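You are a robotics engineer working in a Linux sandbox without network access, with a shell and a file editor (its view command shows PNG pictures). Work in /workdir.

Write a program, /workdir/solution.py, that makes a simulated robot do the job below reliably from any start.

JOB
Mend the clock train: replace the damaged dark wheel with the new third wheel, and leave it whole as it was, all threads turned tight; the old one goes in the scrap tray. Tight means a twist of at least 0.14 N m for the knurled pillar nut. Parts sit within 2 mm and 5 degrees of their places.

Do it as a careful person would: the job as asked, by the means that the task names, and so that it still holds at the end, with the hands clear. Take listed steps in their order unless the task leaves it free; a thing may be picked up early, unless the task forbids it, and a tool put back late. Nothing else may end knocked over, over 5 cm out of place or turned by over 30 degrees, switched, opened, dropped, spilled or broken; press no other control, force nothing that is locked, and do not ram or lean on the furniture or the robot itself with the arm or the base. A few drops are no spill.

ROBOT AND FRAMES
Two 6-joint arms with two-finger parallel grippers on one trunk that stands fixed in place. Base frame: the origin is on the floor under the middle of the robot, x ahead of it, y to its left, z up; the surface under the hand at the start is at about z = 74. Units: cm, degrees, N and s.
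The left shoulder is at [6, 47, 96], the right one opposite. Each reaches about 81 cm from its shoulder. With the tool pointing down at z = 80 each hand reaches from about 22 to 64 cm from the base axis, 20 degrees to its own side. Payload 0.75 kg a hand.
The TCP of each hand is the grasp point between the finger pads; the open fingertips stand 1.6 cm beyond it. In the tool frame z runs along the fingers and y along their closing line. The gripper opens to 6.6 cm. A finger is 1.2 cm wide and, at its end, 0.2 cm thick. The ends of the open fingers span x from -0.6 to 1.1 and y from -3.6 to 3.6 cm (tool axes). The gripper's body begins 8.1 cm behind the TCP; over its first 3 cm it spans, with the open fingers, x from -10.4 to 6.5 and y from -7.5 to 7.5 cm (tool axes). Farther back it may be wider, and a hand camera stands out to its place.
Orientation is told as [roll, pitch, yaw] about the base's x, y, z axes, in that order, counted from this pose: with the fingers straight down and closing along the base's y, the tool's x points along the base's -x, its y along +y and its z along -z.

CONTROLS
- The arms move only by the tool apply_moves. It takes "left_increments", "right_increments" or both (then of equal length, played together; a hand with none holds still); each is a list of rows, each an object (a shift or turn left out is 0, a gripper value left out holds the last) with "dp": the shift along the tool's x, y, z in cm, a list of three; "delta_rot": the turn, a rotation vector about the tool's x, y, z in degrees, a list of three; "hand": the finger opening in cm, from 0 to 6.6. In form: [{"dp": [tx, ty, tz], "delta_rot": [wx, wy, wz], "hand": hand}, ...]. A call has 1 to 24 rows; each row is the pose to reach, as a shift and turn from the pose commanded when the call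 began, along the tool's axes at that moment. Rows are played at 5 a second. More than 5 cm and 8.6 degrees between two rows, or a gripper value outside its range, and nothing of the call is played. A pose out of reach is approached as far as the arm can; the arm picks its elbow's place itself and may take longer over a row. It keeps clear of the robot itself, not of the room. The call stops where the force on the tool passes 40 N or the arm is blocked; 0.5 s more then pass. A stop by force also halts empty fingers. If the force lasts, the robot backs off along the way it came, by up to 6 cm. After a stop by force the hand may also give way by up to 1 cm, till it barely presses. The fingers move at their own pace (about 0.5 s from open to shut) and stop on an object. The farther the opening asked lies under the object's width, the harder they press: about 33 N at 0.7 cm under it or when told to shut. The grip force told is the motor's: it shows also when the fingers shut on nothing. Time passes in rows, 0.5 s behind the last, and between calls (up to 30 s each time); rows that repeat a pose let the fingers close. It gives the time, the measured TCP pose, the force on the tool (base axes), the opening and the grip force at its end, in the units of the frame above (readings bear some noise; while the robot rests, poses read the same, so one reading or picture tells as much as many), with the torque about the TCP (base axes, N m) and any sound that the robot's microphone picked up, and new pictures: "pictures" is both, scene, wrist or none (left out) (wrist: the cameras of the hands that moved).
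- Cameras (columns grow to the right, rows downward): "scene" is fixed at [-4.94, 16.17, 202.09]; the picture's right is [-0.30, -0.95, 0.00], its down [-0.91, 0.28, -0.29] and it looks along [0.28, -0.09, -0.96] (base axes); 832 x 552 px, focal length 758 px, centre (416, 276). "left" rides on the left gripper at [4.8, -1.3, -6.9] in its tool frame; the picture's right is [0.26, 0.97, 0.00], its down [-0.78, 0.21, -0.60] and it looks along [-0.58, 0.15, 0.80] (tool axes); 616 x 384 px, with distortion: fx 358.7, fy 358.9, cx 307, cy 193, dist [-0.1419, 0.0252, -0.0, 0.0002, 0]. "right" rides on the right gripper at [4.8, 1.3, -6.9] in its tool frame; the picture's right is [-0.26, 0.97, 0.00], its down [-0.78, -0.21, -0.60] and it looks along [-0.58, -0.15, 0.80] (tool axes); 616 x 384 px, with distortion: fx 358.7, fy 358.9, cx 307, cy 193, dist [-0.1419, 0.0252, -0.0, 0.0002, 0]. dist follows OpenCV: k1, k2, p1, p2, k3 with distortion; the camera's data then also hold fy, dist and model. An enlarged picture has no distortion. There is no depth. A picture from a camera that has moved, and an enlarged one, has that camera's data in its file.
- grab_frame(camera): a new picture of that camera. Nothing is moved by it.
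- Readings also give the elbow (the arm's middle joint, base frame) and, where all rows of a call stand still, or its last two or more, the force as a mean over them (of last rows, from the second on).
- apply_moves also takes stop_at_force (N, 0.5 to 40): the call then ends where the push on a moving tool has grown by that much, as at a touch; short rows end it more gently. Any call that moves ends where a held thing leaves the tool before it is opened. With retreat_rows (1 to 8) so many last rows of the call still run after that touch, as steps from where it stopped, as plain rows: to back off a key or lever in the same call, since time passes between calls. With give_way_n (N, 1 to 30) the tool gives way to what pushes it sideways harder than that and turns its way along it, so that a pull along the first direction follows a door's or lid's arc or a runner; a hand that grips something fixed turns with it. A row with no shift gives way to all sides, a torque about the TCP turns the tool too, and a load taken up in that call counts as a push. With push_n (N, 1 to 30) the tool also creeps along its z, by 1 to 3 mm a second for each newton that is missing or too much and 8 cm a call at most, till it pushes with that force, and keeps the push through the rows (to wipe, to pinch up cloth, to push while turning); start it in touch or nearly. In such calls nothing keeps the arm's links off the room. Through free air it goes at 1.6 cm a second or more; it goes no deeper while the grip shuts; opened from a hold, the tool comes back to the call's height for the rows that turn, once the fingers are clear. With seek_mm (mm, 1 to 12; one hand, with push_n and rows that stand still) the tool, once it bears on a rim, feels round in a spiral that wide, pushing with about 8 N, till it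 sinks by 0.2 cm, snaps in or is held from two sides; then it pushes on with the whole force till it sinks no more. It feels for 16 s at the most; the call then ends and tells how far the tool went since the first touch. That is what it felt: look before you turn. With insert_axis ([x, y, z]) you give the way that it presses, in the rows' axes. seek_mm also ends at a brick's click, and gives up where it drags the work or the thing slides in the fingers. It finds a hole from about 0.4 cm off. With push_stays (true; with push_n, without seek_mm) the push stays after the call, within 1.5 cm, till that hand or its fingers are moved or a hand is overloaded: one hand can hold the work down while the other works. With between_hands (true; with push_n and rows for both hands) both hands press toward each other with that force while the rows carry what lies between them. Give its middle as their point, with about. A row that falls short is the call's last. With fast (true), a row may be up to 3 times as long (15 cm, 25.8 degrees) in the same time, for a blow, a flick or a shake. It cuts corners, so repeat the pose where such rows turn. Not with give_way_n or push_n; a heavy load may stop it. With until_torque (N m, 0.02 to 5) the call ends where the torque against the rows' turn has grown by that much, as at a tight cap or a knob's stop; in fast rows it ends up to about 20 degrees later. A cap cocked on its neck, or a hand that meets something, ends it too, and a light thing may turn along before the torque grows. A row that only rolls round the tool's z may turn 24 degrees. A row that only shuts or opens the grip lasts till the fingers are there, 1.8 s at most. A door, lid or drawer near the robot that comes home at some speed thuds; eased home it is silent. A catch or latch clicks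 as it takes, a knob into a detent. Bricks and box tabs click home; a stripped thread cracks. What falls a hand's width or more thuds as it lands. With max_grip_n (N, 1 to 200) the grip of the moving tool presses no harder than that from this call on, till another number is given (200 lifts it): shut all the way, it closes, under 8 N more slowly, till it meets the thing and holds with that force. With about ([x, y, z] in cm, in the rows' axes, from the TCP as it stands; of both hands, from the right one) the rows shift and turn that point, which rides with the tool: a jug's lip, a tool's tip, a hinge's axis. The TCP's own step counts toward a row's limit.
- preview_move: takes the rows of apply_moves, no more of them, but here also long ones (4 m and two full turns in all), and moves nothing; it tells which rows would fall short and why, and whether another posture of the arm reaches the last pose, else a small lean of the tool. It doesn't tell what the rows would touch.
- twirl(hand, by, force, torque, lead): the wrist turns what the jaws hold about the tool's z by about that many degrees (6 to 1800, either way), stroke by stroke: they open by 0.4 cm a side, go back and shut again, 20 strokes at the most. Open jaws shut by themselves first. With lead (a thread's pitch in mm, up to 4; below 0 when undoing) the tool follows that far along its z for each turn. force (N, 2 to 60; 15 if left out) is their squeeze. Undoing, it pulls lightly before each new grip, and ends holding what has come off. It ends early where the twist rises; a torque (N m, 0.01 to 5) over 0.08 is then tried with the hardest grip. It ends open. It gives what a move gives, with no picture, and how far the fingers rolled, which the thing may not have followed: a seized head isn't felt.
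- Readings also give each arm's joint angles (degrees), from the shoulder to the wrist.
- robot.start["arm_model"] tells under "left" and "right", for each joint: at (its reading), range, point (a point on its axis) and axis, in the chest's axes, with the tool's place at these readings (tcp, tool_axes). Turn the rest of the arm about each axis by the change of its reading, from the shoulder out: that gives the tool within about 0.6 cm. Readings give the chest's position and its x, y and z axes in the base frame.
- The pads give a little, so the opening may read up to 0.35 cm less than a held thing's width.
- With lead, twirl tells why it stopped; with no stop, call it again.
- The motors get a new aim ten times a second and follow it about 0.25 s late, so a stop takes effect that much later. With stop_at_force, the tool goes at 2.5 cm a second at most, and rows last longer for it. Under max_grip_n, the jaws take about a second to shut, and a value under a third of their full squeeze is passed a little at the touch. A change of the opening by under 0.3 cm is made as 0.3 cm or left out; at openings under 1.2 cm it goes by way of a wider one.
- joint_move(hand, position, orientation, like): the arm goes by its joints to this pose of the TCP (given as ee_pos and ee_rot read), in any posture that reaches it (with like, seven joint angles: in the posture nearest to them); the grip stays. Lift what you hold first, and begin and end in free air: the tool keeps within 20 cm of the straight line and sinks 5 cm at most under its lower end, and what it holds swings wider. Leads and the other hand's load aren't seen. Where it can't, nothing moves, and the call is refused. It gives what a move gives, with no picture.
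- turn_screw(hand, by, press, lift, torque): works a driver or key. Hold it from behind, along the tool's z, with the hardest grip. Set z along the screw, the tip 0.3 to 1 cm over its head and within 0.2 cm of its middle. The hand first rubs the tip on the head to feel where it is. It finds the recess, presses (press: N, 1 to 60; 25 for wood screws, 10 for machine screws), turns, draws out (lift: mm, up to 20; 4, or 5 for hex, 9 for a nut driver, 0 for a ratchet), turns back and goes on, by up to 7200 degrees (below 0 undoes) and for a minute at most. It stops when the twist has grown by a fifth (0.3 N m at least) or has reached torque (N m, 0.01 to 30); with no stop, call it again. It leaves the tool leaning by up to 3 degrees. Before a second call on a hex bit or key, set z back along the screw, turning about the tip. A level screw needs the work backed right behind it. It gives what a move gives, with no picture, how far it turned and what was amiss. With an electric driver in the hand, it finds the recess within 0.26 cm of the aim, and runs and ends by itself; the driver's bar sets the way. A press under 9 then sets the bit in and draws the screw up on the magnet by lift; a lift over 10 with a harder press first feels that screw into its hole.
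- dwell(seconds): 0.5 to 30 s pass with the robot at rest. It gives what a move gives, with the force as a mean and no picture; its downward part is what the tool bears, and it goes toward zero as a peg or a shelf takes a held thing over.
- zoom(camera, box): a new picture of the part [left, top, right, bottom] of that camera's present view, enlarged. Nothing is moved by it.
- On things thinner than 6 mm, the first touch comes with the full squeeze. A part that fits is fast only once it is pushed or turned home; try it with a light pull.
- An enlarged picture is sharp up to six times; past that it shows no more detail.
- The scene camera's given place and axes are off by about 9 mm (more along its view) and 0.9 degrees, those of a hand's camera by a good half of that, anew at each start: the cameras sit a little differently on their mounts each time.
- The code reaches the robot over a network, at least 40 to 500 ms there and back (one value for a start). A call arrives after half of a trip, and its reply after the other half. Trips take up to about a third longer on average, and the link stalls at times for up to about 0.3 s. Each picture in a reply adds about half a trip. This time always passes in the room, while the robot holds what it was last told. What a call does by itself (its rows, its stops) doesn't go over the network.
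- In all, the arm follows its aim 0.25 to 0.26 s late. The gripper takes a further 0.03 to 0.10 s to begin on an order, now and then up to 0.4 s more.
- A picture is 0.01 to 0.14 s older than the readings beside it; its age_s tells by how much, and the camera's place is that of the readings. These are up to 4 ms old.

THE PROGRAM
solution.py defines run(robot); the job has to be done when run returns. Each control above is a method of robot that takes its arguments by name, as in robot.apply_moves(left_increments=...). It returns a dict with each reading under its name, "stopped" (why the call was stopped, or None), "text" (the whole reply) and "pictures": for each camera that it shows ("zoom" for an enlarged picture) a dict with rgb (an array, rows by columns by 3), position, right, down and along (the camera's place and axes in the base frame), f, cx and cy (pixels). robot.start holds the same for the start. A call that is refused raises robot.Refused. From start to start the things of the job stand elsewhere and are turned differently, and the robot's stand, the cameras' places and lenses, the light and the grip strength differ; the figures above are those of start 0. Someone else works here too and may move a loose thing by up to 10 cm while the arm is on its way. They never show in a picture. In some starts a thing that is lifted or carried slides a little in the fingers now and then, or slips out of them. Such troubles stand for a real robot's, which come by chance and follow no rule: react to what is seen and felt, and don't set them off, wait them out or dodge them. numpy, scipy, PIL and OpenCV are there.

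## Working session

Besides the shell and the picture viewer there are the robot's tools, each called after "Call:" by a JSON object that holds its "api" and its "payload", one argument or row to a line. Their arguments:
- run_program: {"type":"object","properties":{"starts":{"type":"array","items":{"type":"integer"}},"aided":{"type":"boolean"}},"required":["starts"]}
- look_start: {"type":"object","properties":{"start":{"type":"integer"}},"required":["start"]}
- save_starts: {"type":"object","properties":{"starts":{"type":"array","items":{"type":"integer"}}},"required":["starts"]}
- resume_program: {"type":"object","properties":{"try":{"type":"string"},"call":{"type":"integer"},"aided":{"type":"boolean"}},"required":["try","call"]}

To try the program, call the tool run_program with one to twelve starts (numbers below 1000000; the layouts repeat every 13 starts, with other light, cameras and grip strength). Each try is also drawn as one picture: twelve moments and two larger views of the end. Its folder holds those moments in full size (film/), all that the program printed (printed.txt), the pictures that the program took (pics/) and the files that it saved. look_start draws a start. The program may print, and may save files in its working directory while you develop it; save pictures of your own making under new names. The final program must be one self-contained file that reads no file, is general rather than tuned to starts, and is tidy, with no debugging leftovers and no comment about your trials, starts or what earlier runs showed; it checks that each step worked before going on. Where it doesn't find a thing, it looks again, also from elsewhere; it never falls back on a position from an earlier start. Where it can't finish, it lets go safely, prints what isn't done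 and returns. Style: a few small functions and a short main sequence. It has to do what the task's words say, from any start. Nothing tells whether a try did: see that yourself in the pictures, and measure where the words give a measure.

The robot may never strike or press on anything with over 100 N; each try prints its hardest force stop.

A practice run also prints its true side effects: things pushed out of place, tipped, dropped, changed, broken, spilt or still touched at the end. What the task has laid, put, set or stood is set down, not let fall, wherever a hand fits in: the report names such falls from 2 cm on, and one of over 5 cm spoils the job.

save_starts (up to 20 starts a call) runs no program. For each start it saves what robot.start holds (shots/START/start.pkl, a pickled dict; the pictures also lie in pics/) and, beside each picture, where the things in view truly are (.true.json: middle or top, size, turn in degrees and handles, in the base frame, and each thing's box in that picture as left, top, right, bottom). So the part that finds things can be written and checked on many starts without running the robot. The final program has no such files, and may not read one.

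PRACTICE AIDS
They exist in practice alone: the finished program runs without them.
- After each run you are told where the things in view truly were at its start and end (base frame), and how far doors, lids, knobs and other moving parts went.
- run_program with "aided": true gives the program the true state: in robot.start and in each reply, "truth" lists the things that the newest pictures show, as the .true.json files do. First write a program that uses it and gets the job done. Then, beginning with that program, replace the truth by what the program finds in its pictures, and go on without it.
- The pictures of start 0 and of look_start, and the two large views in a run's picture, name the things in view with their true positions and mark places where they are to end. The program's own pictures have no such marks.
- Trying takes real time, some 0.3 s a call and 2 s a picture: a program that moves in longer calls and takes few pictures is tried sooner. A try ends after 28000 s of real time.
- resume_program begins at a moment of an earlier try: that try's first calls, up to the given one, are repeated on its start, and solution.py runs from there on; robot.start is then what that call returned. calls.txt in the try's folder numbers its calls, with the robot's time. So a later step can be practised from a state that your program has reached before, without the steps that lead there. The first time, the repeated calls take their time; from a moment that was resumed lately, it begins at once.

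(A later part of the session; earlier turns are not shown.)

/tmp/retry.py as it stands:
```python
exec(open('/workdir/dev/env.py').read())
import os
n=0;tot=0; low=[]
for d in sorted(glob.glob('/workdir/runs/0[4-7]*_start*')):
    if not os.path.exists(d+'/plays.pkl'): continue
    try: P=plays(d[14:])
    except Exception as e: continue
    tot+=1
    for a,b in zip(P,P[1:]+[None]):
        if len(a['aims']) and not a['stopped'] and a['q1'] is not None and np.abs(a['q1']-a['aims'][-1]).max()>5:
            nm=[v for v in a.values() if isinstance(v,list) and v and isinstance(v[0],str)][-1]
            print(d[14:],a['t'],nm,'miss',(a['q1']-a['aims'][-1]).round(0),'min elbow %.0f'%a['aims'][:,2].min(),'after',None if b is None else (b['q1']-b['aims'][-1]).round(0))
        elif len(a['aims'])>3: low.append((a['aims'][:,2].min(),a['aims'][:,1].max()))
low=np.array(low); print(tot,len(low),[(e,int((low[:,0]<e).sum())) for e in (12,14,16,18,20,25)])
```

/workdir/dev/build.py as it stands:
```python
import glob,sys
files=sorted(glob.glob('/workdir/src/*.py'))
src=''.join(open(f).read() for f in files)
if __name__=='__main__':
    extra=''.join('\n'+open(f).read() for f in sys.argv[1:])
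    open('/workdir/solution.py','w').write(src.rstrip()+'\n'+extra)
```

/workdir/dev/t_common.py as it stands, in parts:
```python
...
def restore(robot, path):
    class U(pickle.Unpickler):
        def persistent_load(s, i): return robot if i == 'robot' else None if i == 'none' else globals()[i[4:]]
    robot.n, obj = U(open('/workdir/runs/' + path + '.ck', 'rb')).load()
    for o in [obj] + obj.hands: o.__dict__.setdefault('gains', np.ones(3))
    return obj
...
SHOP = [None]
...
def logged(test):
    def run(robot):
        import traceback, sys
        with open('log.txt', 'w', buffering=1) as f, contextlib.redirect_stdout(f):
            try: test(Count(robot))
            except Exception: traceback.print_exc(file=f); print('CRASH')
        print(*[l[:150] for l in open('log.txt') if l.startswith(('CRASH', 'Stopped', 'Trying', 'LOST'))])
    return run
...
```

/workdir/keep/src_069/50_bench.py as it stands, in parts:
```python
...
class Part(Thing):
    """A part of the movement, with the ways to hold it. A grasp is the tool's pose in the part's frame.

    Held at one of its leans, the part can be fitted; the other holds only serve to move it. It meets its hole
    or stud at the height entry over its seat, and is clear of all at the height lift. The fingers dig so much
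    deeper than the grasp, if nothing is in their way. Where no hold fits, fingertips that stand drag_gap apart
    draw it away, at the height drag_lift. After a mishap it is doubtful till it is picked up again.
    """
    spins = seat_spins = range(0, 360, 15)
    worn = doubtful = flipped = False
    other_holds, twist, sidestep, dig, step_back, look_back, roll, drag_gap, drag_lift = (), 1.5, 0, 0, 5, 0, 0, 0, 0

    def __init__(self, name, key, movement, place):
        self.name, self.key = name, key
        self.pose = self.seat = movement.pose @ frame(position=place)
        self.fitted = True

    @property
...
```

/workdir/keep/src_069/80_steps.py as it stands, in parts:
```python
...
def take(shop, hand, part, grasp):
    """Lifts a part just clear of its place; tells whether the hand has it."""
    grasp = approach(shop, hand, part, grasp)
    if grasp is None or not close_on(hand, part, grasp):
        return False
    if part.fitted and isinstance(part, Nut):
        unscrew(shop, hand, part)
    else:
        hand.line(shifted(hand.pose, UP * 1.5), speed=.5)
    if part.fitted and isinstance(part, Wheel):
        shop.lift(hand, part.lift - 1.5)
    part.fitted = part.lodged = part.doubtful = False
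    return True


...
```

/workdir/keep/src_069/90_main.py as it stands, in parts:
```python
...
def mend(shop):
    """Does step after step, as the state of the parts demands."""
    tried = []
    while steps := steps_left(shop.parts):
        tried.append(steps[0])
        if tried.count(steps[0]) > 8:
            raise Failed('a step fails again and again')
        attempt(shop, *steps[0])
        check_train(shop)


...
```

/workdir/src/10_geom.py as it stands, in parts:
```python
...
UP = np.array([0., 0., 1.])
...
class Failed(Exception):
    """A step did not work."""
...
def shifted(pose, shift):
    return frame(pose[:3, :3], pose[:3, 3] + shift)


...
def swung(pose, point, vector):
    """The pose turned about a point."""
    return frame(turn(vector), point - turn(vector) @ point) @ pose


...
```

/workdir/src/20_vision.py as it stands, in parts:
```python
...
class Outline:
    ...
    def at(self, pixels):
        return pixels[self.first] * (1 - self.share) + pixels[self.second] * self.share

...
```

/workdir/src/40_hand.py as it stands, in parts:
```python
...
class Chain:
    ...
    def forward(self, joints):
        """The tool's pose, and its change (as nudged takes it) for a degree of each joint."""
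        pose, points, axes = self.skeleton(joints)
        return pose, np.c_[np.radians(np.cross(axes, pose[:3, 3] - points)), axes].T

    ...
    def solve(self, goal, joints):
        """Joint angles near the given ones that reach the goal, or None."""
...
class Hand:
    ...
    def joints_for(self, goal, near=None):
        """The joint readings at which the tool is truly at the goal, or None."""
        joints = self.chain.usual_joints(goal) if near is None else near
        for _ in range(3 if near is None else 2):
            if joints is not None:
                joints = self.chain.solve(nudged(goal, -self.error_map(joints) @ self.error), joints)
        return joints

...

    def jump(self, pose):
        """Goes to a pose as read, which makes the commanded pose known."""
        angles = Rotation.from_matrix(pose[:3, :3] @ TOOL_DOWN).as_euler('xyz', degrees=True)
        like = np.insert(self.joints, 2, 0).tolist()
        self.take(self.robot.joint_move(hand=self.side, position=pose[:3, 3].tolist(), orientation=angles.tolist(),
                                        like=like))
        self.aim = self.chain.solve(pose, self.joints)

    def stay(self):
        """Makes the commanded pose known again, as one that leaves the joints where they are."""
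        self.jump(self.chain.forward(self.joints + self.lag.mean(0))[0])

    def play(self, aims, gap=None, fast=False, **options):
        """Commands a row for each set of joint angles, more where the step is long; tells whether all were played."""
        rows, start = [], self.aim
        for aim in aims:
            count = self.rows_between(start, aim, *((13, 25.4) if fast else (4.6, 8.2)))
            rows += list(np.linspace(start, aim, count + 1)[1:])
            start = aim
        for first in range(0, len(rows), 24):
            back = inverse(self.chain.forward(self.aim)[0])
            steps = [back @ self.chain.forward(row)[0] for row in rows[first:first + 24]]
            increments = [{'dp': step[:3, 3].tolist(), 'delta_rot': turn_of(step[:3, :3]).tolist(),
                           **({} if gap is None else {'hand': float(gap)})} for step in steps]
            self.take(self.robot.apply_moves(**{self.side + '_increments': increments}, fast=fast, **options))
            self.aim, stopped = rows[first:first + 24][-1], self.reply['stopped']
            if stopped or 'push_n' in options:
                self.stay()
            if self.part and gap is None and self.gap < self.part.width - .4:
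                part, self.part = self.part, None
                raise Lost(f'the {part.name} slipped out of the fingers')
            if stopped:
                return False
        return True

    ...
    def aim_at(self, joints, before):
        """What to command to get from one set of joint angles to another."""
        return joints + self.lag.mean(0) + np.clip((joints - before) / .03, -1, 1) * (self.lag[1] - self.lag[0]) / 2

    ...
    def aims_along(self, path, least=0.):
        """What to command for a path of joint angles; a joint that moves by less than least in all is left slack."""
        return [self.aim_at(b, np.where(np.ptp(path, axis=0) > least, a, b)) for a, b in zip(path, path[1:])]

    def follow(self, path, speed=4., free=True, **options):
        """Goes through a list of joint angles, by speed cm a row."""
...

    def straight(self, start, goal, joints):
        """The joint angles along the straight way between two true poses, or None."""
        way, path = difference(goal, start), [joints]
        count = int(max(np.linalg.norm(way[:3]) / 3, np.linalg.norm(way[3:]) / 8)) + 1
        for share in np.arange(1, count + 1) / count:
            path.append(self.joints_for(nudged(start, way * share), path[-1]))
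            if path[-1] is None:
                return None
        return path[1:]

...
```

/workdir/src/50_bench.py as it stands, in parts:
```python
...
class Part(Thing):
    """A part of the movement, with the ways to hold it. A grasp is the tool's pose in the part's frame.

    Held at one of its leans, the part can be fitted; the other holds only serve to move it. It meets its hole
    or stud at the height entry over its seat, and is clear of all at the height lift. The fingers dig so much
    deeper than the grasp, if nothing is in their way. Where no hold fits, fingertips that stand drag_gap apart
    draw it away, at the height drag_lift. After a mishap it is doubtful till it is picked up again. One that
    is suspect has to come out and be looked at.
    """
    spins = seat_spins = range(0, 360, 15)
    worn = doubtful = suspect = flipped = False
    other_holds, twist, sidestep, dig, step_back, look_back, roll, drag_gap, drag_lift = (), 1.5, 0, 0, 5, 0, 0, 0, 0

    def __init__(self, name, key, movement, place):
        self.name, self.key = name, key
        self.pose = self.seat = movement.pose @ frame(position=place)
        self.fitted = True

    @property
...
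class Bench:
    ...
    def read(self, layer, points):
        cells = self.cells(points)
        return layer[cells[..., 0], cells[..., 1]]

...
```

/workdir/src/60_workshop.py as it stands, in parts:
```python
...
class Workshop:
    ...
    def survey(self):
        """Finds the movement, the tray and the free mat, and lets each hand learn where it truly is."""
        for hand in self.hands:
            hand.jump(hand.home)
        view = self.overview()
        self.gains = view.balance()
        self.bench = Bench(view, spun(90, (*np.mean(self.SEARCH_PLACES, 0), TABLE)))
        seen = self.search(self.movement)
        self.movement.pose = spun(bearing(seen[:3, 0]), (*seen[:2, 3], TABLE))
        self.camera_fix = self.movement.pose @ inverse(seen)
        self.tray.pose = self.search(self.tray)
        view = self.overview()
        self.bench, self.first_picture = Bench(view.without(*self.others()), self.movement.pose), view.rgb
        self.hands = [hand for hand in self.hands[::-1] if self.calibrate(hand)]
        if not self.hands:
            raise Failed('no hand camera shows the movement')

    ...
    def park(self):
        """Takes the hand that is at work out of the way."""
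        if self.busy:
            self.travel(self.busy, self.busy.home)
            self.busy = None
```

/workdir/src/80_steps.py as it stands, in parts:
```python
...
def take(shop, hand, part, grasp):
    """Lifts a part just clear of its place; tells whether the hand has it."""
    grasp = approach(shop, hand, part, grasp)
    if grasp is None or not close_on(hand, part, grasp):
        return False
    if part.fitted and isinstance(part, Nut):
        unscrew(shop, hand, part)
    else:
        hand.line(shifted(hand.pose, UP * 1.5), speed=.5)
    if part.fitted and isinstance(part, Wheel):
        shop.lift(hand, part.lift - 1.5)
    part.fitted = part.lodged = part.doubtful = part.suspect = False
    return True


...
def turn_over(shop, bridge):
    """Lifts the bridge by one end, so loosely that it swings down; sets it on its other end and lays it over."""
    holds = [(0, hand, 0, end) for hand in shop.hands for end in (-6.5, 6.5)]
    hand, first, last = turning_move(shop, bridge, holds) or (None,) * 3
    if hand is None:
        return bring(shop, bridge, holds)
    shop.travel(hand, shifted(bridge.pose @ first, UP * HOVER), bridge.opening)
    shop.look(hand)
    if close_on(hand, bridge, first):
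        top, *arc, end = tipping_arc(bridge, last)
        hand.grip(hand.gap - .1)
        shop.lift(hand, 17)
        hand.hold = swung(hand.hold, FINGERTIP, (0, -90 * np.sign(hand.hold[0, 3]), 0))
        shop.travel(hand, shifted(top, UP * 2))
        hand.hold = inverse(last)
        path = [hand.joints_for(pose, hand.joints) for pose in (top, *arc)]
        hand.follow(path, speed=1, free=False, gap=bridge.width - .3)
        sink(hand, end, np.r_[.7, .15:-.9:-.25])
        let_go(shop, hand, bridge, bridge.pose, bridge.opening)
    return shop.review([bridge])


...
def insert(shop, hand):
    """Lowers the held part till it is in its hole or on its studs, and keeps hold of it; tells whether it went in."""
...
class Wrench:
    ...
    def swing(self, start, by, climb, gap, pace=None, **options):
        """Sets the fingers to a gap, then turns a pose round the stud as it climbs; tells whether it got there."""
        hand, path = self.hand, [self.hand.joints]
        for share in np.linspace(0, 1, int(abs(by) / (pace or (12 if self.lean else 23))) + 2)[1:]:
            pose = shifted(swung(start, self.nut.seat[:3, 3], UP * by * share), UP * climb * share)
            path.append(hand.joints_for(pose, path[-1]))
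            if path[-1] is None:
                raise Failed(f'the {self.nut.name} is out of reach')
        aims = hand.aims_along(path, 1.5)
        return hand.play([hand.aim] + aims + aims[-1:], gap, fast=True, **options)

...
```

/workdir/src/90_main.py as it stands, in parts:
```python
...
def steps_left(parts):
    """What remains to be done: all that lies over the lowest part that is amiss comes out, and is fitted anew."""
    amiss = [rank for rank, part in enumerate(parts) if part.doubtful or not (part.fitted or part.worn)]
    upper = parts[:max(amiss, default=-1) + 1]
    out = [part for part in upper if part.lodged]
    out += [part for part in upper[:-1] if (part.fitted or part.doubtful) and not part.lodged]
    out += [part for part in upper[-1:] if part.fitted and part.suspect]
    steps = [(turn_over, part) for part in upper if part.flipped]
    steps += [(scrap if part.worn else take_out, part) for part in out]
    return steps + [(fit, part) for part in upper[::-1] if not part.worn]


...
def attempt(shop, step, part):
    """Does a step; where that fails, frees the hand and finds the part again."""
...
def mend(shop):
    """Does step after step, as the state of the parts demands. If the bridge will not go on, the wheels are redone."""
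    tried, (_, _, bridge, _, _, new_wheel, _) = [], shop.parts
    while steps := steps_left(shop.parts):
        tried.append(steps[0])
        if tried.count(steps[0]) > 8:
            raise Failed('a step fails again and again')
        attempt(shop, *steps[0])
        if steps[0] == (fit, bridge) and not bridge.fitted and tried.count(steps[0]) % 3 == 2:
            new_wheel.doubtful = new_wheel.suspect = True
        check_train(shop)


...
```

```bash
cd /workdir && python3 /tmp/retry.py | grep -v -E "swing|find_stud" | cut -c1-200 | tail; python3 - <<'EOF'
import glob
def sub(old,new):
    hits=[f for f in glob.glob('src/*.py') if old in open(f).read()]
    assert len(hits)==1 and open(hits[0]).read().count(old)==1,(old,hits)
    s=open(hits[0]).read(); open(hits[0],'w').write(s.replace(old,new))
# the fallback goes
sub('''draw it away, at the height drag_lift. After a mishap it is doubtful till it is picked up again. One that
    is suspect has to come out and be looked at.
''','''draw it away, at the height drag_lift. After a mishap it is doubtful till it is picked up again.
''')
sub('worn = doubtful = suspect = flipped = False','worn = doubtful = flipped = False')
sub('part.fitted = part.lodged = part.doubtful = part.suspect = False\n','part.fitted = part.lodged = part.doubtful = False\n')
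sub('''    out += [part for part in upper[-1:] if part.fitted and part.suspect]
''','')
sub('''    """Does step after step, as the state of the parts demands. If the bridge will not go on, the wheels are redone."""
    tried, (_, _, bridge, _, _, new_wheel, _) = [], shop.parts
''','''    """Does step after step, as the state of the parts demands."""
    tried = []
''')
sub('''        if steps[0] == (fit, bridge) and not bridge.fitted and tried.count(steps[0]) % 3 == 2:
            new_wheel.doubtful = new_wheel.suspect = True
''','')
# the commanded pose is always known
sub('''    def jump(self, pose):
        """Goes to a pose as read, which makes the commanded pose known."""
''','''    def jump(self, aim):
        """Goes by its joints to a set of joint angles, which makes the commanded pose known."""
        pose = self.chain.forward(aim)[0]
''')
sub('''        like = np.insert(self.joints, 2, 0).tolist()
''','')
sub('''like=like))
        self.aim = self.chain.solve(pose, self.joints)
''','''like=np.insert(aim, 2, 0).tolist()))
        self.aim = aim
''')
sub('self.jump(self.chain.forward(self.joints + self.lag.mean(0))[0])','self.jump(self.joints + self.lag.mean(0))')
sub('hand.jump(hand.home)','hand.jump(hand.joints_for(hand.home))')
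sub('''            self.stay()
            done = self.play([self.aim_at(path[-1], self.joints)] * 2)
''','''            self.jump(self.aim_at(path[-1], self.joints))
''')
sub('''    def straight(self, start, goal, joints):
''','''    def through(self, poses):
        """The present joint angles, and those that lead on through some true poses."""
        path = [self.joints]
        for pose in poses:
            path.append(self.joints_for(pose, path[-1]))
            if path[-1] is None:
                raise Failed(f'a way is out of the {self.side} arm\\'s reach')
        return path

    def straight(self, start, goal, joints):
''')
sub('''        path = [hand.joints_for(pose, hand.joints) for pose in (top, *arc)]
        hand.follow(path, speed=1,''','''        hand.follow(hand.through([top, *arc])[1:], speed=1,''')
sub('''        hand, path = self.hand, [self.hand.joints]
        for share in np.linspace(0, 1, int(abs(by) / (pace or (12 if self.lean else 23))) + 2)[1:]:
            pose = shifted(swung(start, self.nut.seat[:3, 3], UP * by * share), UP * climb * share)
            path.append(hand.joints_for(pose, path[-1]))
            if path[-1] is None:
                raise Failed(f'the {self.nut.name} is out of reach')
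        aims = hand.aims_along(path, 1.5)
''','''        hand, shares = self.hand, np.linspace(0, 1, int(abs(by) / (pace or (12 if self.lean else 23))) + 2)[1:]
        poses = [shifted(swung(start, self.nut.seat[:3, 3], UP * by * share), UP * climb * share) for share in shares]
        aims = hand.aims_along(hand.through(poses), 1.5)
''')
EOF
diff -r keep/src_069 src | head -150; sed -n 107,112p dev/t_common.py
cat > dev/t25.py <<'EOF'

def test(robot):
    w = SHOP[0] = restore(robot, '070_start177/g6'); w.parts[4].worn = True
    for step, part in steps_left(w.parts)[:1]: attempt(w, step, part)
    print('LEFT', [(s.__name__, p.name) for s, p in steps_left(w.parts)], w.parts[2].flipped)
    for step, part in steps_left(w.parts)[:1]:
        if step is turn_over: attempt(w, step, part)
    w.park()
run = logged(test)
EOF
python3 dev/build.py dev/t_common.py dev/t25.py && python3 -c "import solution"; sed -n 170,176p runs/070_start177/calls.txt
```

```text
062_start178 394.8 ['travel', 'lay', 'bring'] miss [-0. -8. -2.  5.  7. -7.] min elbow 116 after [-0.  1.  1.  0. -0.  0.]
062_start178 468.8 ['travel', 'come_over', 'insert'] miss [ -2.  -1.   2.   0.  -8. -70.] min elbow 98 after [-0.  1.  0.  0.  0. -0.]
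062_start179 472.6 ['travel', 'bring', 'take_out'] miss [-17.  15. -45.   5.  30. -21.] min elbow 57 after [ 0.  1.  0. -0.  0. -0.]
062_start184 403.4 ['line', 'lift', 'take'] miss [-0.  6.  4.  2. -6. -2.] min elbow 86 after [ 0.  1.  1. -0. -0. -0.]
062_start184 613.1 ['travel', 'bring', 'fetch'] miss [-16. -17.  28.   1. -15. 157.] min elbow 30 after [0. 1. 1. 0. 0. 0.]
062_start186 256.2 ['travel', 'bring', 'take_out'] miss [-10.  -6.  -3.  -0.  10.   0.] min elbow 51 after [-0.  1.  1. -0. -0.  0.]
070_start177 298.9 ['travel', 'bring', 'take_out'] miss [-2. -6. -6. -0. 12. -5.] min elbow 62 after [-0.  1.  1. -0. -0.  0.]
070_start177 376.4 ['travel', 'turn_over', 'attempt'] miss [ -0.  21. -42.   1.  21. -14.] min elbow 16 after [ -0.  23. -42.   1.  21. -14.]
070_start177 386.0 ['travel', 'turn_over', 'attempt'] miss [ -0.  23. -42.   1.  21. -14.] min elbow 44 after None
91 15256 [(12, 0), (14, 0), (16, 0), (18, 3), (20, 5), (25, 42)]
diff -r keep/src_069/40_hand.py src/40_hand.py
153,154c153,155
<     def jump(self, pose):
<         """Goes to a pose as read, which makes the commanded pose known."""
---
>     def jump(self, aim):
>         """Goes by its joints to a set of joint angles, which makes the commanded pose known."""
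>         pose = self.chain.forward(aim)[0]
156d156
<         like = np.insert(self.joints, 2, 0).tolist()
158,159c158,159
<                                         like=like))
<         self.aim = self.chain.solve(pose, self.joints)
---
>                                         like=np.insert(aim, 2, 0).tolist()))
>         self.aim = aim
163c163
<         self.jump(self.chain.forward(self.joints + self.lag.mean(0))[0])
---
>         self.jump(self.joints + self.lag.mean(0))
221,222c221
<             self.stay()
<             done = self.play([self.aim_at(path[-1], self.joints)] * 2)
---
>             self.jump(self.aim_at(path[-1], self.joints))
229a229,237
> 
>     def through(self, poses):
>         """The present joint angles, and those that lead on through some true poses."""
>         path = [self.joints]
>         for pose in poses:
>             path.append(self.joints_for(pose, path[-1]))
>             if path[-1] is None:
>                 raise Failed(f'a way is out of the {self.side} arm\'s reach')
>         return path
diff -r keep/src_069/50_bench.py src/50_bench.py
215a216,225
>     def borne_out(self, view, pose):
>         """Its disc fits either way round. Which end is up shows in the arbor, and in how steeply that stands."""
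>         hub = carry(pose, UP * np.mean(DISCS[self.key][1:]))
>         ways = sorted((pose, swung(pose, hub, pose[:3, 0] * 180)), key=lambda way: -way[2, 2])
>         fits = [refine(view, self.shape, way, frame(position=hub), [.3] * 3 + [6] * 3, (5, 3, 3)) for way in ways]
>         tilt, usual, upended = (np.degrees(np.arccos(abs(each[2, 2]))) for each in (pose, *self.rests[:2]))
>         bias = .16 * ramp(tilt, usual, upended) - .08 - .3 * ramp(tilt, 45, 38)
>         best = int(np.log((fits[1].count + 1) / (fits[0].count + 1)) + bias > 0)
>         return pose if ways[best] is pose else fits[best].pose
> 
344c354
<         """Whether a hand can take a pose with its elbow and wrist bent, and clear of the things and the robot."""
---
>         """Whether a hand can take a pose with play in its elbow and wrist, and clear of the things and the robot."""
346,347c356,357
<         bent = joints is not None and joints[2] > bend + 4 * self.spare and joints[4] > 12
<         return bent and hand.clear_of_trunk(joints, gap, .6 * self.spare)
---
>         loose = joints is not None and joints[2] > bend + 4 * self.spare and joints[4] > 12 and abs(joints[5]) < 165
>         return loose and hand.clear_of_trunk(joints, gap, .6 * self.spare)
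diff -r keep/src_069/60_workshop.py src/60_workshop.py
19c19
<             hand.jump(hand.home)
---
>             hand.jump(hand.joints_for(hand.home))
diff -r keep/src_069/70_plan.py src/70_plan.py
144c144,145
<                 if all(relief.allows(hand, shifted(pose, shift), part.drag_gap) for shift in shifts):
---
>                 free = all(relief.allows(hand, shifted(pose, shift), part.drag_gap) for shift in shifts)
>                 if free and hand.straight(pose, shifted(pose, way), hand.joints_for(pose)):
diff -r keep/src_069/80_steps.py src/80_steps.py
207,208c207
<         path = [hand.joints_for(pose, hand.joints) for pose in (top, *arc)]
<         hand.follow(path, speed=1, free=False, gap=bridge.width - .3)
---
>         hand.follow(hand.through([top, *arc])[1:], speed=1, free=False, gap=bridge.width - .3)
340,346c339,341
<         hand, path = self.hand, [self.hand.joints]
<         for share in np.linspace(0, 1, int(abs(by) / (pace or (12 if self.lean else 23))) + 2)[1:]:
<             pose = shifted(swung(start, self.nut.seat[:3, 3], UP * by * share), UP * climb * share)
<             path.append(hand.joints_for(pose, path[-1]))
<             if path[-1] is None:
<                 raise Failed(f'the {self.nut.name} is out of reach')
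<         aims = hand.aims_along(path, 1.5)
---
>         hand, shares = self.hand, np.linspace(0, 1, int(abs(by) / (pace or (12 if self.lean else 23))) + 2)[1:]
>         poses = [shifted(swung(start, self.nut.seat[:3, 3], UP * by * share), UP * climb * share) for share in shares]
>         aims = hand.aims_along(hand.through(poses), 1.5)
main = run
def go_on(robot, path):
    w = SHOP[0] = restore(robot, path); w.parts[4].worn = True
    check_train(w); mend(w); w.park()
@wrapm(Hand, 'feel')
def _(f, h, point, place):
170 350.6 s apply_moves
171 352.1 s apply_moves
172 353.7 s apply_moves
173 353.9 s grab_frame
174 357.7 s apply_moves
175 357.8 s grab_frame
176 358.1 s zoom
```

```bash
cd /workdir && ls && ls src dev keep && wc -l src/* && cat dev/build.py
```

```text
dev
keep
pics
runs
shots
solution.py
src
src_old
start0
dev:
an1.py
an2.py
ba1.pkl
ba1.py
base0.py
bset.py
btest.py
btest2.py
build.py
cams5.pkl
count.txt
drop.py
env.py
f13.sh
fake.py
fing1.py
fing2.py
fing3.py
kin0.py
kin1.py
lag.py
mock.py
mont.py
mov1.py
ntest.py
plays.py
plot.py
reach.py
rect.py
rolls.py
sheet_range.py
slips.py
sub.py
sum.py
t1.py
t10.py
t11.py
t12.py
t13.py
t14.py
t15.py
t18.py
t19.py
t2.py
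t20.py
t21.py
t22.py
t23.py
t24.py
t25.py
t3.py
t4.py
t5.py
t6.py
t7.py
t8.py
t9.py
t_common.py
wflip.py
wflip2.py
wflip226.py
wflip3.py
wflip4.py
wset.py
wtest.py
wtest2.py

keep:
final_053.py
final_063.py
final_069.py
src_053
src_056
src_061
src_069

src:
10_geom.py
20_vision.py
30_shapes.py
40_hand.py
50_bench.py
60_workshop.py
70_plan.py
80_steps.py
90_main.py
   110 src/10_geom.py
   318 src/20_vision.py
   120 src/30_shapes.py
   363 src/40_hand.py
   368 src/50_bench.py
   230 src/60_workshop.py
   180 src/70_plan.py
   443 src/80_steps.py
   115 src/90_main.py
  2247 total
import glob,sys
files=sorted(glob.glob('/workdir/src/*.py'))
src=''.join(open(f).read() for f in files)
if __name__=='__main__':
    extra=''.join('\n'+open(f).read() for f in sys.argv[1:])
    open('/workdir/solution.py','w').write(src.rstrip()+'\n'+extra)
```

```bash
cd /workdir && diff -ru keep/src_069 src; cat dev/t_common.py dev/t25.py
```

```text
diff -ru keep/src_069/40_hand.py src/40_hand.py
--- keep/src_069/40_hand.py	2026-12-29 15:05:56.459773659 +0000
+++ src/40_hand.py	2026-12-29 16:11:02.653803312 +0000
@@ -150,17 +150,17 @@
         self.error = self.error + gain @ change
         self.error_doubt = self.error_doubt - gain @ slopes @ self.error_doubt
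 
-    def jump(self, pose):
-        """Goes to a pose as read, which makes the commanded pose known."""
+    def jump(self, aim):
+        """Goes by its joints to a set of joint angles, which makes the commanded pose known."""
+        pose = self.chain.forward(aim)[0]
         angles = Rotation.from_matrix(pose[:3, :3] @ TOOL_DOWN).as_euler('xyz', degrees=True)
-        like = np.insert(self.joints, 2, 0).tolist()
         self.take(self.robot.joint_move(hand=self.side, position=pose[:3, 3].tolist(), orientation=angles.tolist(),
-                                        like=like))
-        self.aim = self.chain.solve(pose, self.joints)
+                                        like=np.insert(aim, 2, 0).tolist()))
+        self.aim = aim
 
     def stay(self):
         """Makes the commanded pose known again, as one that leaves the joints where they are."""
-        self.jump(self.chain.forward(self.joints + self.lag.mean(0))[0])
+        self.jump(self.joints + self.lag.mean(0))
 
     def play(self, aims, gap=None, fast=False, **options):
         """Commands a row for each set of joint angles, more where the step is long; tells whether all were played."""
@@ -218,8 +218,7 @@
         aims = self.aims_along(rows)
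         done = self.play(aims + aims[-1:], **options)
         if free and done and np.abs(self.joints - path[-1]).max() > 3.5:
-            self.stay()
-            done = self.play([self.aim_at(path[-1], self.joints)] * 2)
+            self.jump(self.aim_at(path[-1], self.joints))
         if free and (not done or np.abs(self.joints - path[-1]).max() > 5):
             self.stay()
             raise Failed(f'the {self.side} arm was held up on its way')
@@ -228,6 +227,15 @@
             self.note_lag(rows[0], np.sign(last_leg) * (np.abs(last_leg) > .3))
         return done
 
+    def through(self, poses):
+        """The present joint angles, and those that lead on through some true poses."""
+        path = [self.joints]
+        for pose in poses:
+            path.append(self.joints_for(pose, path[-1]))
+            if path[-1] is None:
+                raise Failed(f'a way is out of the {self.side} arm\'s reach')
+        return path
+
     def straight(self, start, goal, joints):
         """The joint angles along the straight way between two true poses, or None."""
         way, path = difference(goal, start), [joints]
diff -ru keep/src_069/50_bench.py src/50_bench.py
--- keep/src_069/50_bench.py	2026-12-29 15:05:56.460343639 +0000
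+++ src/50_bench.py	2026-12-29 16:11:02.650542182 +0000
@@ -213,6 +213,16 @@
     def shape(self, eye, up):
         return wheel_shape(self.key, 'dark' if self.worn else 'bright', eye)
 
+    def borne_out(self, view, pose):
+        """Its disc fits either way round. Which end is up shows in the arbor, and in how steeply that stands."""
+        hub = carry(pose, UP * np.mean(DISCS[self.key][1:]))
+        ways = sorted((pose, swung(pose, hub, pose[:3, 0] * 180)), key=lambda way: -way[2, 2])
+        fits = [refine(view, self.shape, way, frame(position=hub), [.3] * 3 + [6] * 3, (5, 3, 3)) for way in ways]
+        tilt, usual, upended = (np.degrees(np.arccos(abs(each[2, 2]))) for each in (pose, *self.rests[:2]))
+        bias = .16 * ramp(tilt, usual, upended) - .08 - .3 * ramp(tilt, 45, 38)
+        best = int(np.log((fits[1].count + 1) / (fits[0].count + 1)) + bias > 0)
+        return pose if ways[best] is pose else fits[best].pose
+
     def pad_point(self, lean):
         """The more the arbor crosses the pads, the farther back it has to lie."""
         return FINGERTIP - UP * max(56 - abs(90 - abs(lean)), 0) / 100
@@ -341,10 +351,10 @@
         return np.minimum(fingers, self.height_over(self.rough, carry(poses, GRIPPER_BODY)) - .9 - self.spare) > margin
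 
     def allows(self, hand, pose, gap, margin=-.1, bend=17):
-        """Whether a hand can take a pose with its elbow and wrist bent, and clear of the things and the robot."""
+        """Whether a hand can take a pose with play in its elbow and wrist, and clear of the things and the robot."""
         joints = hand.joints_for(pose) if self.clears(pose, gap, margin) else None
-        bent = joints is not None and joints[2] > bend + 4 * self.spare and joints[4] > 12
-        return bent and hand.clear_of_trunk(joints, gap, .6 * self.spare)
+        loose = joints is not None and joints[2] > bend + 4 * self.spare and joints[4] > 12 and abs(joints[5]) < 165
+        return loose and hand.clear_of_trunk(joints, gap, .6 * self.spare)
 
     def workable(self, hand, pose, part, rise):
         """Whether a hand can come down on a part from so high."""
diff -ru keep/src_069/60_workshop.py src/60_workshop.py
--- keep/src_069/60_workshop.py	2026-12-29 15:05:56.460206499 +0000
+++ src/60_workshop.py	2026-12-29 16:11:02.653316222 +0000
@@ -16,7 +16,7 @@
     def survey(self):
         """Finds the movement, the tray and the free mat, and lets each hand learn where it truly is."""
         for hand in self.hands:
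-            hand.jump(hand.home)
+            hand.jump(hand.joints_for(hand.home))
         view = self.overview()
         self.gains = view.balance()
         self.bench = Bench(view, spun(90, (*np.mean(self.SEARCH_PLACES, 0), TABLE)))
diff -ru keep/src_069/70_plan.py src/70_plan.py
--- keep/src_069/70_plan.py	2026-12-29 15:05:56.459932579 +0000
+++ src/70_plan.py	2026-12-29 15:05:56.518141746 +0000
@@ -141,7 +141,8 @@
                 grasps(roomy, part, shifted(part.pose, way), all_holds(shop, part), part.spins)):
             for hand, pose in touches:
                 shifts = way, UP * HOVER, way + UP * HOVER
-                if all(relief.allows(hand, shifted(pose, shift), part.drag_gap) for shift in shifts):
+                free = all(relief.allows(hand, shifted(pose, shift), part.drag_gap) for shift in shifts)
+                if free and hand.straight(pose, shifted(pose, way), hand.joints_for(pose)):
                     return hand, pose, way
     return None
 
diff -ru keep/src_069/80_steps.py src/80_steps.py
--- keep/src_069/80_steps.py	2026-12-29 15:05:56.460075649 +0000
+++ src/80_steps.py	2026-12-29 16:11:02.655132382 +0000
@@ -204,8 +204,7 @@
         hand.hold = swung(hand.hold, FINGERTIP, (0, -90 * np.sign(hand.hold[0, 3]), 0))
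         shop.travel(hand, shifted(top, UP * 2))
         hand.hold = inverse(last)
-        path = [hand.joints_for(pose, hand.joints) for pose in (top, *arc)]
-        hand.follow(path, speed=1, free=False, gap=bridge.width - .3)
+        hand.follow(hand.through([top, *arc])[1:], speed=1, free=False, gap=bridge.width - .3)
         sink(hand, end, np.r_[.7, .15:-.9:-.25])
         let_go(shop, hand, bridge, bridge.pose, bridge.opening)
     return shop.review([bridge])
@@ -337,13 +336,9 @@
 
     def swing(self, start, by, climb, gap, pace=None, **options):
         """Sets the fingers to a gap, then turns a pose round the stud as it climbs; tells whether it got there."""
-        hand, path = self.hand, [self.hand.joints]
-        for share in np.linspace(0, 1, int(abs(by) / (pace or (12 if self.lean else 23))) + 2)[1:]:
-            pose = shifted(swung(start, self.nut.seat[:3, 3], UP * by * share), UP * climb * share)
-            path.append(hand.joints_for(pose, path[-1]))
-            if path[-1] is None:
-                raise Failed(f'the {self.nut.name} is out of reach')
-        aims = hand.aims_along(path, 1.5)
+        hand, shares = self.hand, np.linspace(0, 1, int(abs(by) / (pace or (12 if self.lean else 23))) + 2)[1:]
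+        poses = [shifted(swung(start, self.nut.seat[:3, 3], UP * by * share), UP * climb * share) for share in shares]
+        aims = hand.aims_along(hand.through(poses), 1.5)
         return hand.play([hand.aim] + aims + aims[-1:], gap, fast=True, **options)
 
     def set_on(self, spin):
import pickle, time
np.set_printoptions(precision=2, suppress=True, linewidth=200)
class Count:
    def __init__(s, robot, n=0): s.__dict__.update(r=robot, n=n, start=robot.start, Refused=robot.Refused, last=robot.start, truth={})
    def __getattr__(s, k):
        f = getattr(s.r, k)
        def g(**kw):
            s.n += 1; r = f(**kw)
            if 'time' in r: s.last = r
            if 'pictures' in r and r['pictures']: s.truth = r.get('truth', [])
            x = [l for l in r['text'].split('\n') if not l.startswith(('left', 'right', 'chest', 'time'))]
            if 'first touch: ' in r['text']: s.went = eval(r['text'].split('first touch: ')[1].split(']')[0] + ']')
            if x and k not in ('grab_frame', 'zoom'): print('   >>', ' | '.join(x).replace('; the commanded pose is now the measured one', '')[:200])
            return r
        return g
class Pk(pickle.Pickler):
    def persistent_id(s, o):
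        if isinstance(o, Count): return 'robot'
        if isinstance(o, (Fit, View)): return 'none'
        if isinstance(o, type) and o.__name__ in globals() and globals()[o.__name__] is o and o.__module__ == Hand.__module__: return 'cls:' + o.__name__
def checkpoint(robot, name, obj):
    with open(name + '.ck', 'wb') as f: Pk(f).dump((robot.n, obj))
    print('CHECKPOINT', name, 'call', robot.n, 't', robot.last['time'])
def restore(robot, path):
    class U(pickle.Unpickler):
        def persistent_load(s, i): return robot if i == 'robot' else None if i == 'none' else globals()[i[4:]]
    robot.n, obj = U(open('/workdir/runs/' + path + '.ck', 'rb')).load()
    for o in [obj] + obj.hands: o.__dict__.setdefault('gains', np.ones(3))
    return obj
KEEP = [0]
def keep(tag, view, **k):
    KEEP[0] += 1
    pickle.dump(dict(tag=tag, rgb=view.rgb.clip(0, 255).astype(np.uint8), valid=view.valid, f=view.f, centre=view.centre, vpose=view.pose, **k), open('k%03d_%s.pkl' % (KEEP[0], tag), 'wb'))
    return KEEP[0]
def tr(robot, *names): return [(*t['centre'], t['yaw'], t['tilt']) for t in robot.truth if any(n in t['name'] for n in names) and 'centre' in t]
def trp(h, part):
    T = tr(h.robot, *short(part)); c = part.middle(h.pose @ h.hold); W = h.robot.W if 'W' in h.robot.__dict__ else None
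    if not T or W is None: return ''
    t = min(T, key=lambda t: np.linalg.norm(carry(W, t[:3]) - c)); return 'err(tool) %s tilt %s' % (h.pose[:3, :3].T @ (carry(W, t[:3]) - c), t[4])
def short(p): return {'new': ['third'], 'damaged': ['damaged'], 'escape': ['escape'], 'train': ['bridge'], 'centre': ['centre']}.get(p.name.split()[0], ['nut'])
def wrapm(owner, name):
    def deco(w):
        f = getattr(owner, name) if not isinstance(owner, dict) else owner[name]
        def g(*a, **k): return w(f, *a, **k)
        if isinstance(owner, dict): owner[name] = g
        else: setattr(owner, name, g)
    return deco
FITS = []
Hand.squeeze = property(lambda h: h.reply[h.side + '_grasp_force'])
Hand.torque = property(lambda h: np.array(h.reply[h.side + '_ft_torque']))
@wrapm(Fit, '__init__')
def _(f, s, *a, **k): f(s, *a, **k); FITS.append(s); del FITS[:-8]
@wrapm(Hand, 'sight')
def _(f, h, view, shape):
    FITS.clear(); before = h.pose; ok = f(h, view, shape); fit = max(FITS, key=lambda e: e.merit)
    n = keep('look', view, side=h.side, pose=h.pose, mount=h.mount, gap=h.gap, hold=h.hold, part=h.part and h.part.name, solids=shape.solids, truth=h.robot.truth)
    print('  sight k%d' % n, h.side[0], 't', h.robot.last['time'], ok, difference(h.pose, before), 'sup %.2f n %d' % (fit.support, fit.count), 'sd', np.sqrt(np.diag(fit.doubt))[:3]); return ok
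@wrapm(Hand, 'find_mount')
def _(f, h, views):
    FITS.clear(); before = h.mount; ok = f(h, views); print('  mount', h.side, ok, difference(h.mount, before), 'sup %.2f' % max(e.support for e in FITS)); return ok
@wrapm(Hand, 'gauge')
def _(f, h, view, *a):
    FITS.clear(); before = h.hold; f(h, view, *a); ok = h.hold is not before; fit = max(FITS, key=lambda e: e.merit) if FITS else None; P = h.pose @ h.hold
    print('  gauge', ok, difference(h.hold, before), 'at', h.hold[:3, 3], 'sup %.2f n %d' % (fit.support, fit.count) if fit else '', 'tilt %.1f' % angle(P[:3, 2], UP), trp(h, h.part)); return ok
LOCATED = [None]
@wrapm(globals(), 'locate')
def _(f, *a): LOCATED[0] = f(*a); return LOCATED[0]
@wrapm(Workshop, 'spot')
def _(f, w, view, thing, place, *a):
    FITS.clear(); t = time.process_time(); pose = f(w, view, thing, place, *a); fit = LOCATED[0]
    n = keep('spot', view, name=thing.name, place=place, fitpose=fit.pose, others=[s.solids for s in w.others(thing)], truth=w.robot.truth)
    print('  spot k%d' % n, thing.name, pose is not None, thing.middle(fit.pose), 'az %.0f tilt %.0f' % (bearing(fit.pose[:3, 2 if 'wheel' in thing.name else 0]), angle(fit.pose[:3, 2], UP)), 'sup %.2f n %d cpu %.1f' % (fit.support, fit.count, time.process_time() - t)); return pose
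def state(h, tag, G=None, P=FINGERTIP):
    print(tag, 't', h.robot.last['time'], carry(h.pose, P) - (0 if G is None else carry(G, P)), 'gap', h.gap, h.squeeze, 'F', h.force, 'T', h.torque)
@wrapm(globals(), 'peck')
def _(f, w, h, seat):
    r = f(w, h, seat); v = h.picture(); n = keep('peck', v, side=h.side, pose=h.pose, mount=h.mount, gap=h.gap, hold=h.hold, part=h.part.name, seat=seat, truth=h.robot.truth)
    print(' PECK k%d' % n, 'aim', carry(inverse(h.part.seat), seat[:3, 3]), 'is', carry(inverse(h.part.seat), (h.pose @ h.hold)[:3, 3]), 'rise %.2f' % r, trp(h, h.part)); return r
@wrapm(Hand, 'settle')
def _(f, h, goal, point=FINGERTIP, *a, **k):
    t = h.robot.last['time']; r = f(h, goal, point, *a, **k); print('  settle', r, carry(h.pose, point) - carry(goal, point), difference(h.pose, goal)[3:], 'dt %.1f' % (h.robot.last['time'] - t)); return r
@wrapm(Wrench, 'stroke')
def _(f, s, *a, **k):
    h = s.hand; off = s.offset()
    try: return f(s, *a, **k)
    finally: print('   stroke t', h.robot.last['time'], 'undone %.2f J3 %.0f' % (s.nut.undone, h.joints[2]), off, s.offset(), 'F', h.force, 'Tz', h.torque[2], h.gap, h.squeeze, getattr(h, 'felt', ''))
@wrapm(Wrench, 'comes_off')
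def _(f, s):
    b = s.hand.pose; log = []; line = s.hand.line
    def spy(*a, **k): line(*a, **k); log.append('%.2f/%.0fN' % (carry(s.hand.pose - b, FINGERTIP)[2], s.hand.force[2]))
    s.hand.line = spy
    try: r = f(s)
    finally: del s.hand.line
    print('   pull', r, log); return r
@wrapm(Wrench, 'start_over')
def _(f, s): print('   START OVER', s.offset(), s.hand.gap); f(s)
@wrapm(Wrench, 'tighten')
def _(f, s, twist):
    near = lambda: (s.hand.picture(), min(tr(s.hand.robot, 'nut') or [(0, 0)], key=lambda t: np.linalg.norm(t[:2] - s.nut.seat[:2, 3])))[1]
    b = near(); r = f(s, twist); print('   tighten', r, '%.2f' % twist, 'T', s.hand.torque, 'axial %.2f' % (s.hand.torque @ -s.hand.pose[:3, 2]), b, near()); return r
@wrapm(globals(), 'attempt')
def _(f, w, step, part):
    print('==', step.__name__, part.name, 't', w.robot.last['time'], time.strftime('%H:%M')); f(w, step, part); checkpoint(w.robot, '%s%d' % (step.__name__, w.parts.index(part)), w)
@wrapm(globals(), 'fetch')
def _(f, w, part):
    h = w.busy if w.busy and w.busy.part is part else f(w, part); checkpoint(w.robot, 'held%d' % w.parts.index(part), w); return h
main = run
def go_on(robot, path):
    w = SHOP[0] = restore(robot, path); w.parts[4].worn = True
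    check_train(w); mend(w); w.park()
@wrapm(Hand, 'feel')
def _(f, h, point, place):
    b = h.pose; m = (place - carry(b, point)) @ b[:3, 1]; f(h, point, place); h.felt = '%.2f>%.2f' % (m, (place - carry(h.pose, point)) @ b[:3, 1])
@wrapm(Hand, 'play')
def _(f, h, aims, *a, **k):
    if 'seek_mm' not in k: return f(h, aims, *a, **k)
    out = unit((h.part.seat[:3, 3] - h.chain.shoulder) * [1, 1, 0]); B = np.array([out, np.cross(UP, out), UP])
    where = lambda: B @ (h.pose @ h.hold - h.part.seat)[:3, 3]
    print(' SEEK from', where(), 'F', h.force, 'lag', (h.aim - h.joints)[:3]); t = h.robot.last['time']; h.robot.went = None
    r = f(h, aims, *a, **k); h.robot.grab_frame(camera=h.side)
    print('   touch', where() - B @ h.robot.went if h.robot.went else None, 'end', where(), 'dt %.1f' % (h.robot.last['time'] - t), 'stopped', not r, 'F', h.force, trp(h, h.part)); return r
@wrapm(Hand, 'stay')
def _(f, h):
    p, t = h.pose, h.robot.last['time']; f(h); print('   stay', difference(h.pose, p)[:3], 'dt %.1f' % (h.robot.last['time'] - t), 'F', h.force)

@wrapm(Wheel, 'standing_pose')
def _(f, s, view):
    p = f(s, view)
    if s.key == 'centre' and len(view) == 1: print('  train k%d' % keep('train', view[0], seat=s.seat, fitted=[q.name for q in SHOP[0].parts if q.fitted], truth=SHOP[0].robot.truth, W=SHOP[0].robot.__dict__.get('W')))
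    print('  stands', s.name, '%.1f' % angle(p[0][:3, 2], UP), '%.2f' % p[1]); return p
@wrapm(globals(), 'straighten')
def _(f, w, wheel):
    tl = lambda: [(t['name'][:3], t['tilt']) for t in w.robot.truth if 'wheel' in t['name'] and t.get('tilt')]
    print(' STRAIGHTEN', wheel.name, '%.1f' % angle(wheel.pose[:3, 2], UP), tl(), 't', w.robot.last['time']); f(w, wheel); print('   done t', w.robot.last['time'])
@wrapm(Wheel, 'lodged_pose')
def _(f, s, views, room):
    ns = [keep('lodge', v, name=s.name, seat=s.seat, truth=SHOP[0].robot.truth) for v in views]; p = f(s, views, room)
    print(' LODGED', ns, s.name, (s.middle(p[0]), 'tilt %.0f score %.2f' % (angle(p[0][:3, 2], UP), p[1])), [(carry(SHOP[0].robot.W, t[:3]), t[4]) for t in tr(SHOP[0].robot, *short(s))]); return p
SHOP = [None]
@wrapm(Workshop, 'search_movement')
def _(f, w, wheel): SHOP[0] = w; return f(w, wheel)
@wrapm(globals(), 'drag')
def _(f, w, part, h, touch, way):
    b = part.middle(part.pose); print(' DRAG', part.name, h.side, b, way); f(w, part, h, touch, way); print('   dragged', part.middle(part.pose) - b)
@wrapm(globals(), 'let_go')
def _(f, w, h, part, pose, *gaps):
    f(w, h, part, pose, *gaps)
    if isinstance(part, Wheel) and pose is part.seat:
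        v = h.picture(); print('  left k%d' % keep('left', v, side=h.side, pose=h.pose, mount=h.mount, gap=h.gap, name=part.name, seat=part.seat, truth=h.robot.truth), [(t['name'][:3], t['tilt']) for t in w.robot.truth if 'wheel' in t['name'] and t.get('tilt')])
def logged(test):
    def run(robot):
        import traceback, sys
        with open('log.txt', 'w', buffering=1) as f, contextlib.redirect_stdout(f):
            try: test(Count(robot))
            except Exception: traceback.print_exc(file=f); print('CRASH')
        print(*[l[:150] for l in open('log.txt') if l.startswith(('CRASH', 'Stopped', 'Trying', 'LOST'))])
    return run
@wrapm(globals(), 'list_parts')
def _(f, w):
    SHOP[0] = w
    b = [t for t in w.robot.start.get('truth', []) if t['name'] == 'train bridge']
    if b: w.robot.W = w.movement.pose @ inverse(spun(b[0]['yaw'], (*b[0]['centre'][:2], 74)))
    return f(w)
@wrapm(globals(), 'resting_pose')
def _(f, w, h, part, grasp, holds, spare):
    t = time.process_time(); p = f(w, h, part, grasp, holds, spare)
    print('  rest', h.side[0], 'spare', spare, None if p is None else part.middle(p), '' if p is None else 'tool tilt %.0f slack %.1f' % (angle((p @ grasp)[:3, 2], -UP), h.chain.slack(p @ grasp)), 'cpu %.1f' % (time.process_time() - t)); return p
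PLAYS = []
@wrapm(Hand, 'play')
def _(f, h, aims, *a, **k):
    import sys
    names = []; fr = sys._getframe()
    while fr:
        if fr.f_code.co_name not in ('g', '_', 'play', 'follow'): names.append(fr.f_code.co_name)
        fr = fr.f_back
    rec = dict(side=h.side, t=h.robot.last['time'], aim0=h.aim, q0=h.joints, aims=np.array(aims), lag=h.lag.copy(), p0=h.pose, F0=h.force, part=h.part and h.part.name, gap=a[0] if a else k.get('gap'), opts=list(k), who=names[:3], hold=h.hold)
    try: return f(h, aims, *a, **k)
    finally:
        rec.update(aim1=h.aim, q1=h.joints, p1=h.pose, F1=h.force, T1=h.torque, stopped=h.reply.get('stopped'), t1=h.robot.last['time'])
        with open('plays.pkl', 'ab') as out: pickle.dump(rec, out)

def test(robot):
    w = SHOP[0] = restore(robot, '070_start177/g6'); w.parts[4].worn = True
    for step, part in steps_left(w.parts)[:1]: attempt(w, step, part)
    print('LEFT', [(s.__name__, p.name) for s, p in steps_left(w.parts)], w.parts[2].flipped)
    for step, part in steps_left(w.parts)[:1]:
        if step is turn_over: attempt(w, step, part)
    w.park()
run = logged(test)
```

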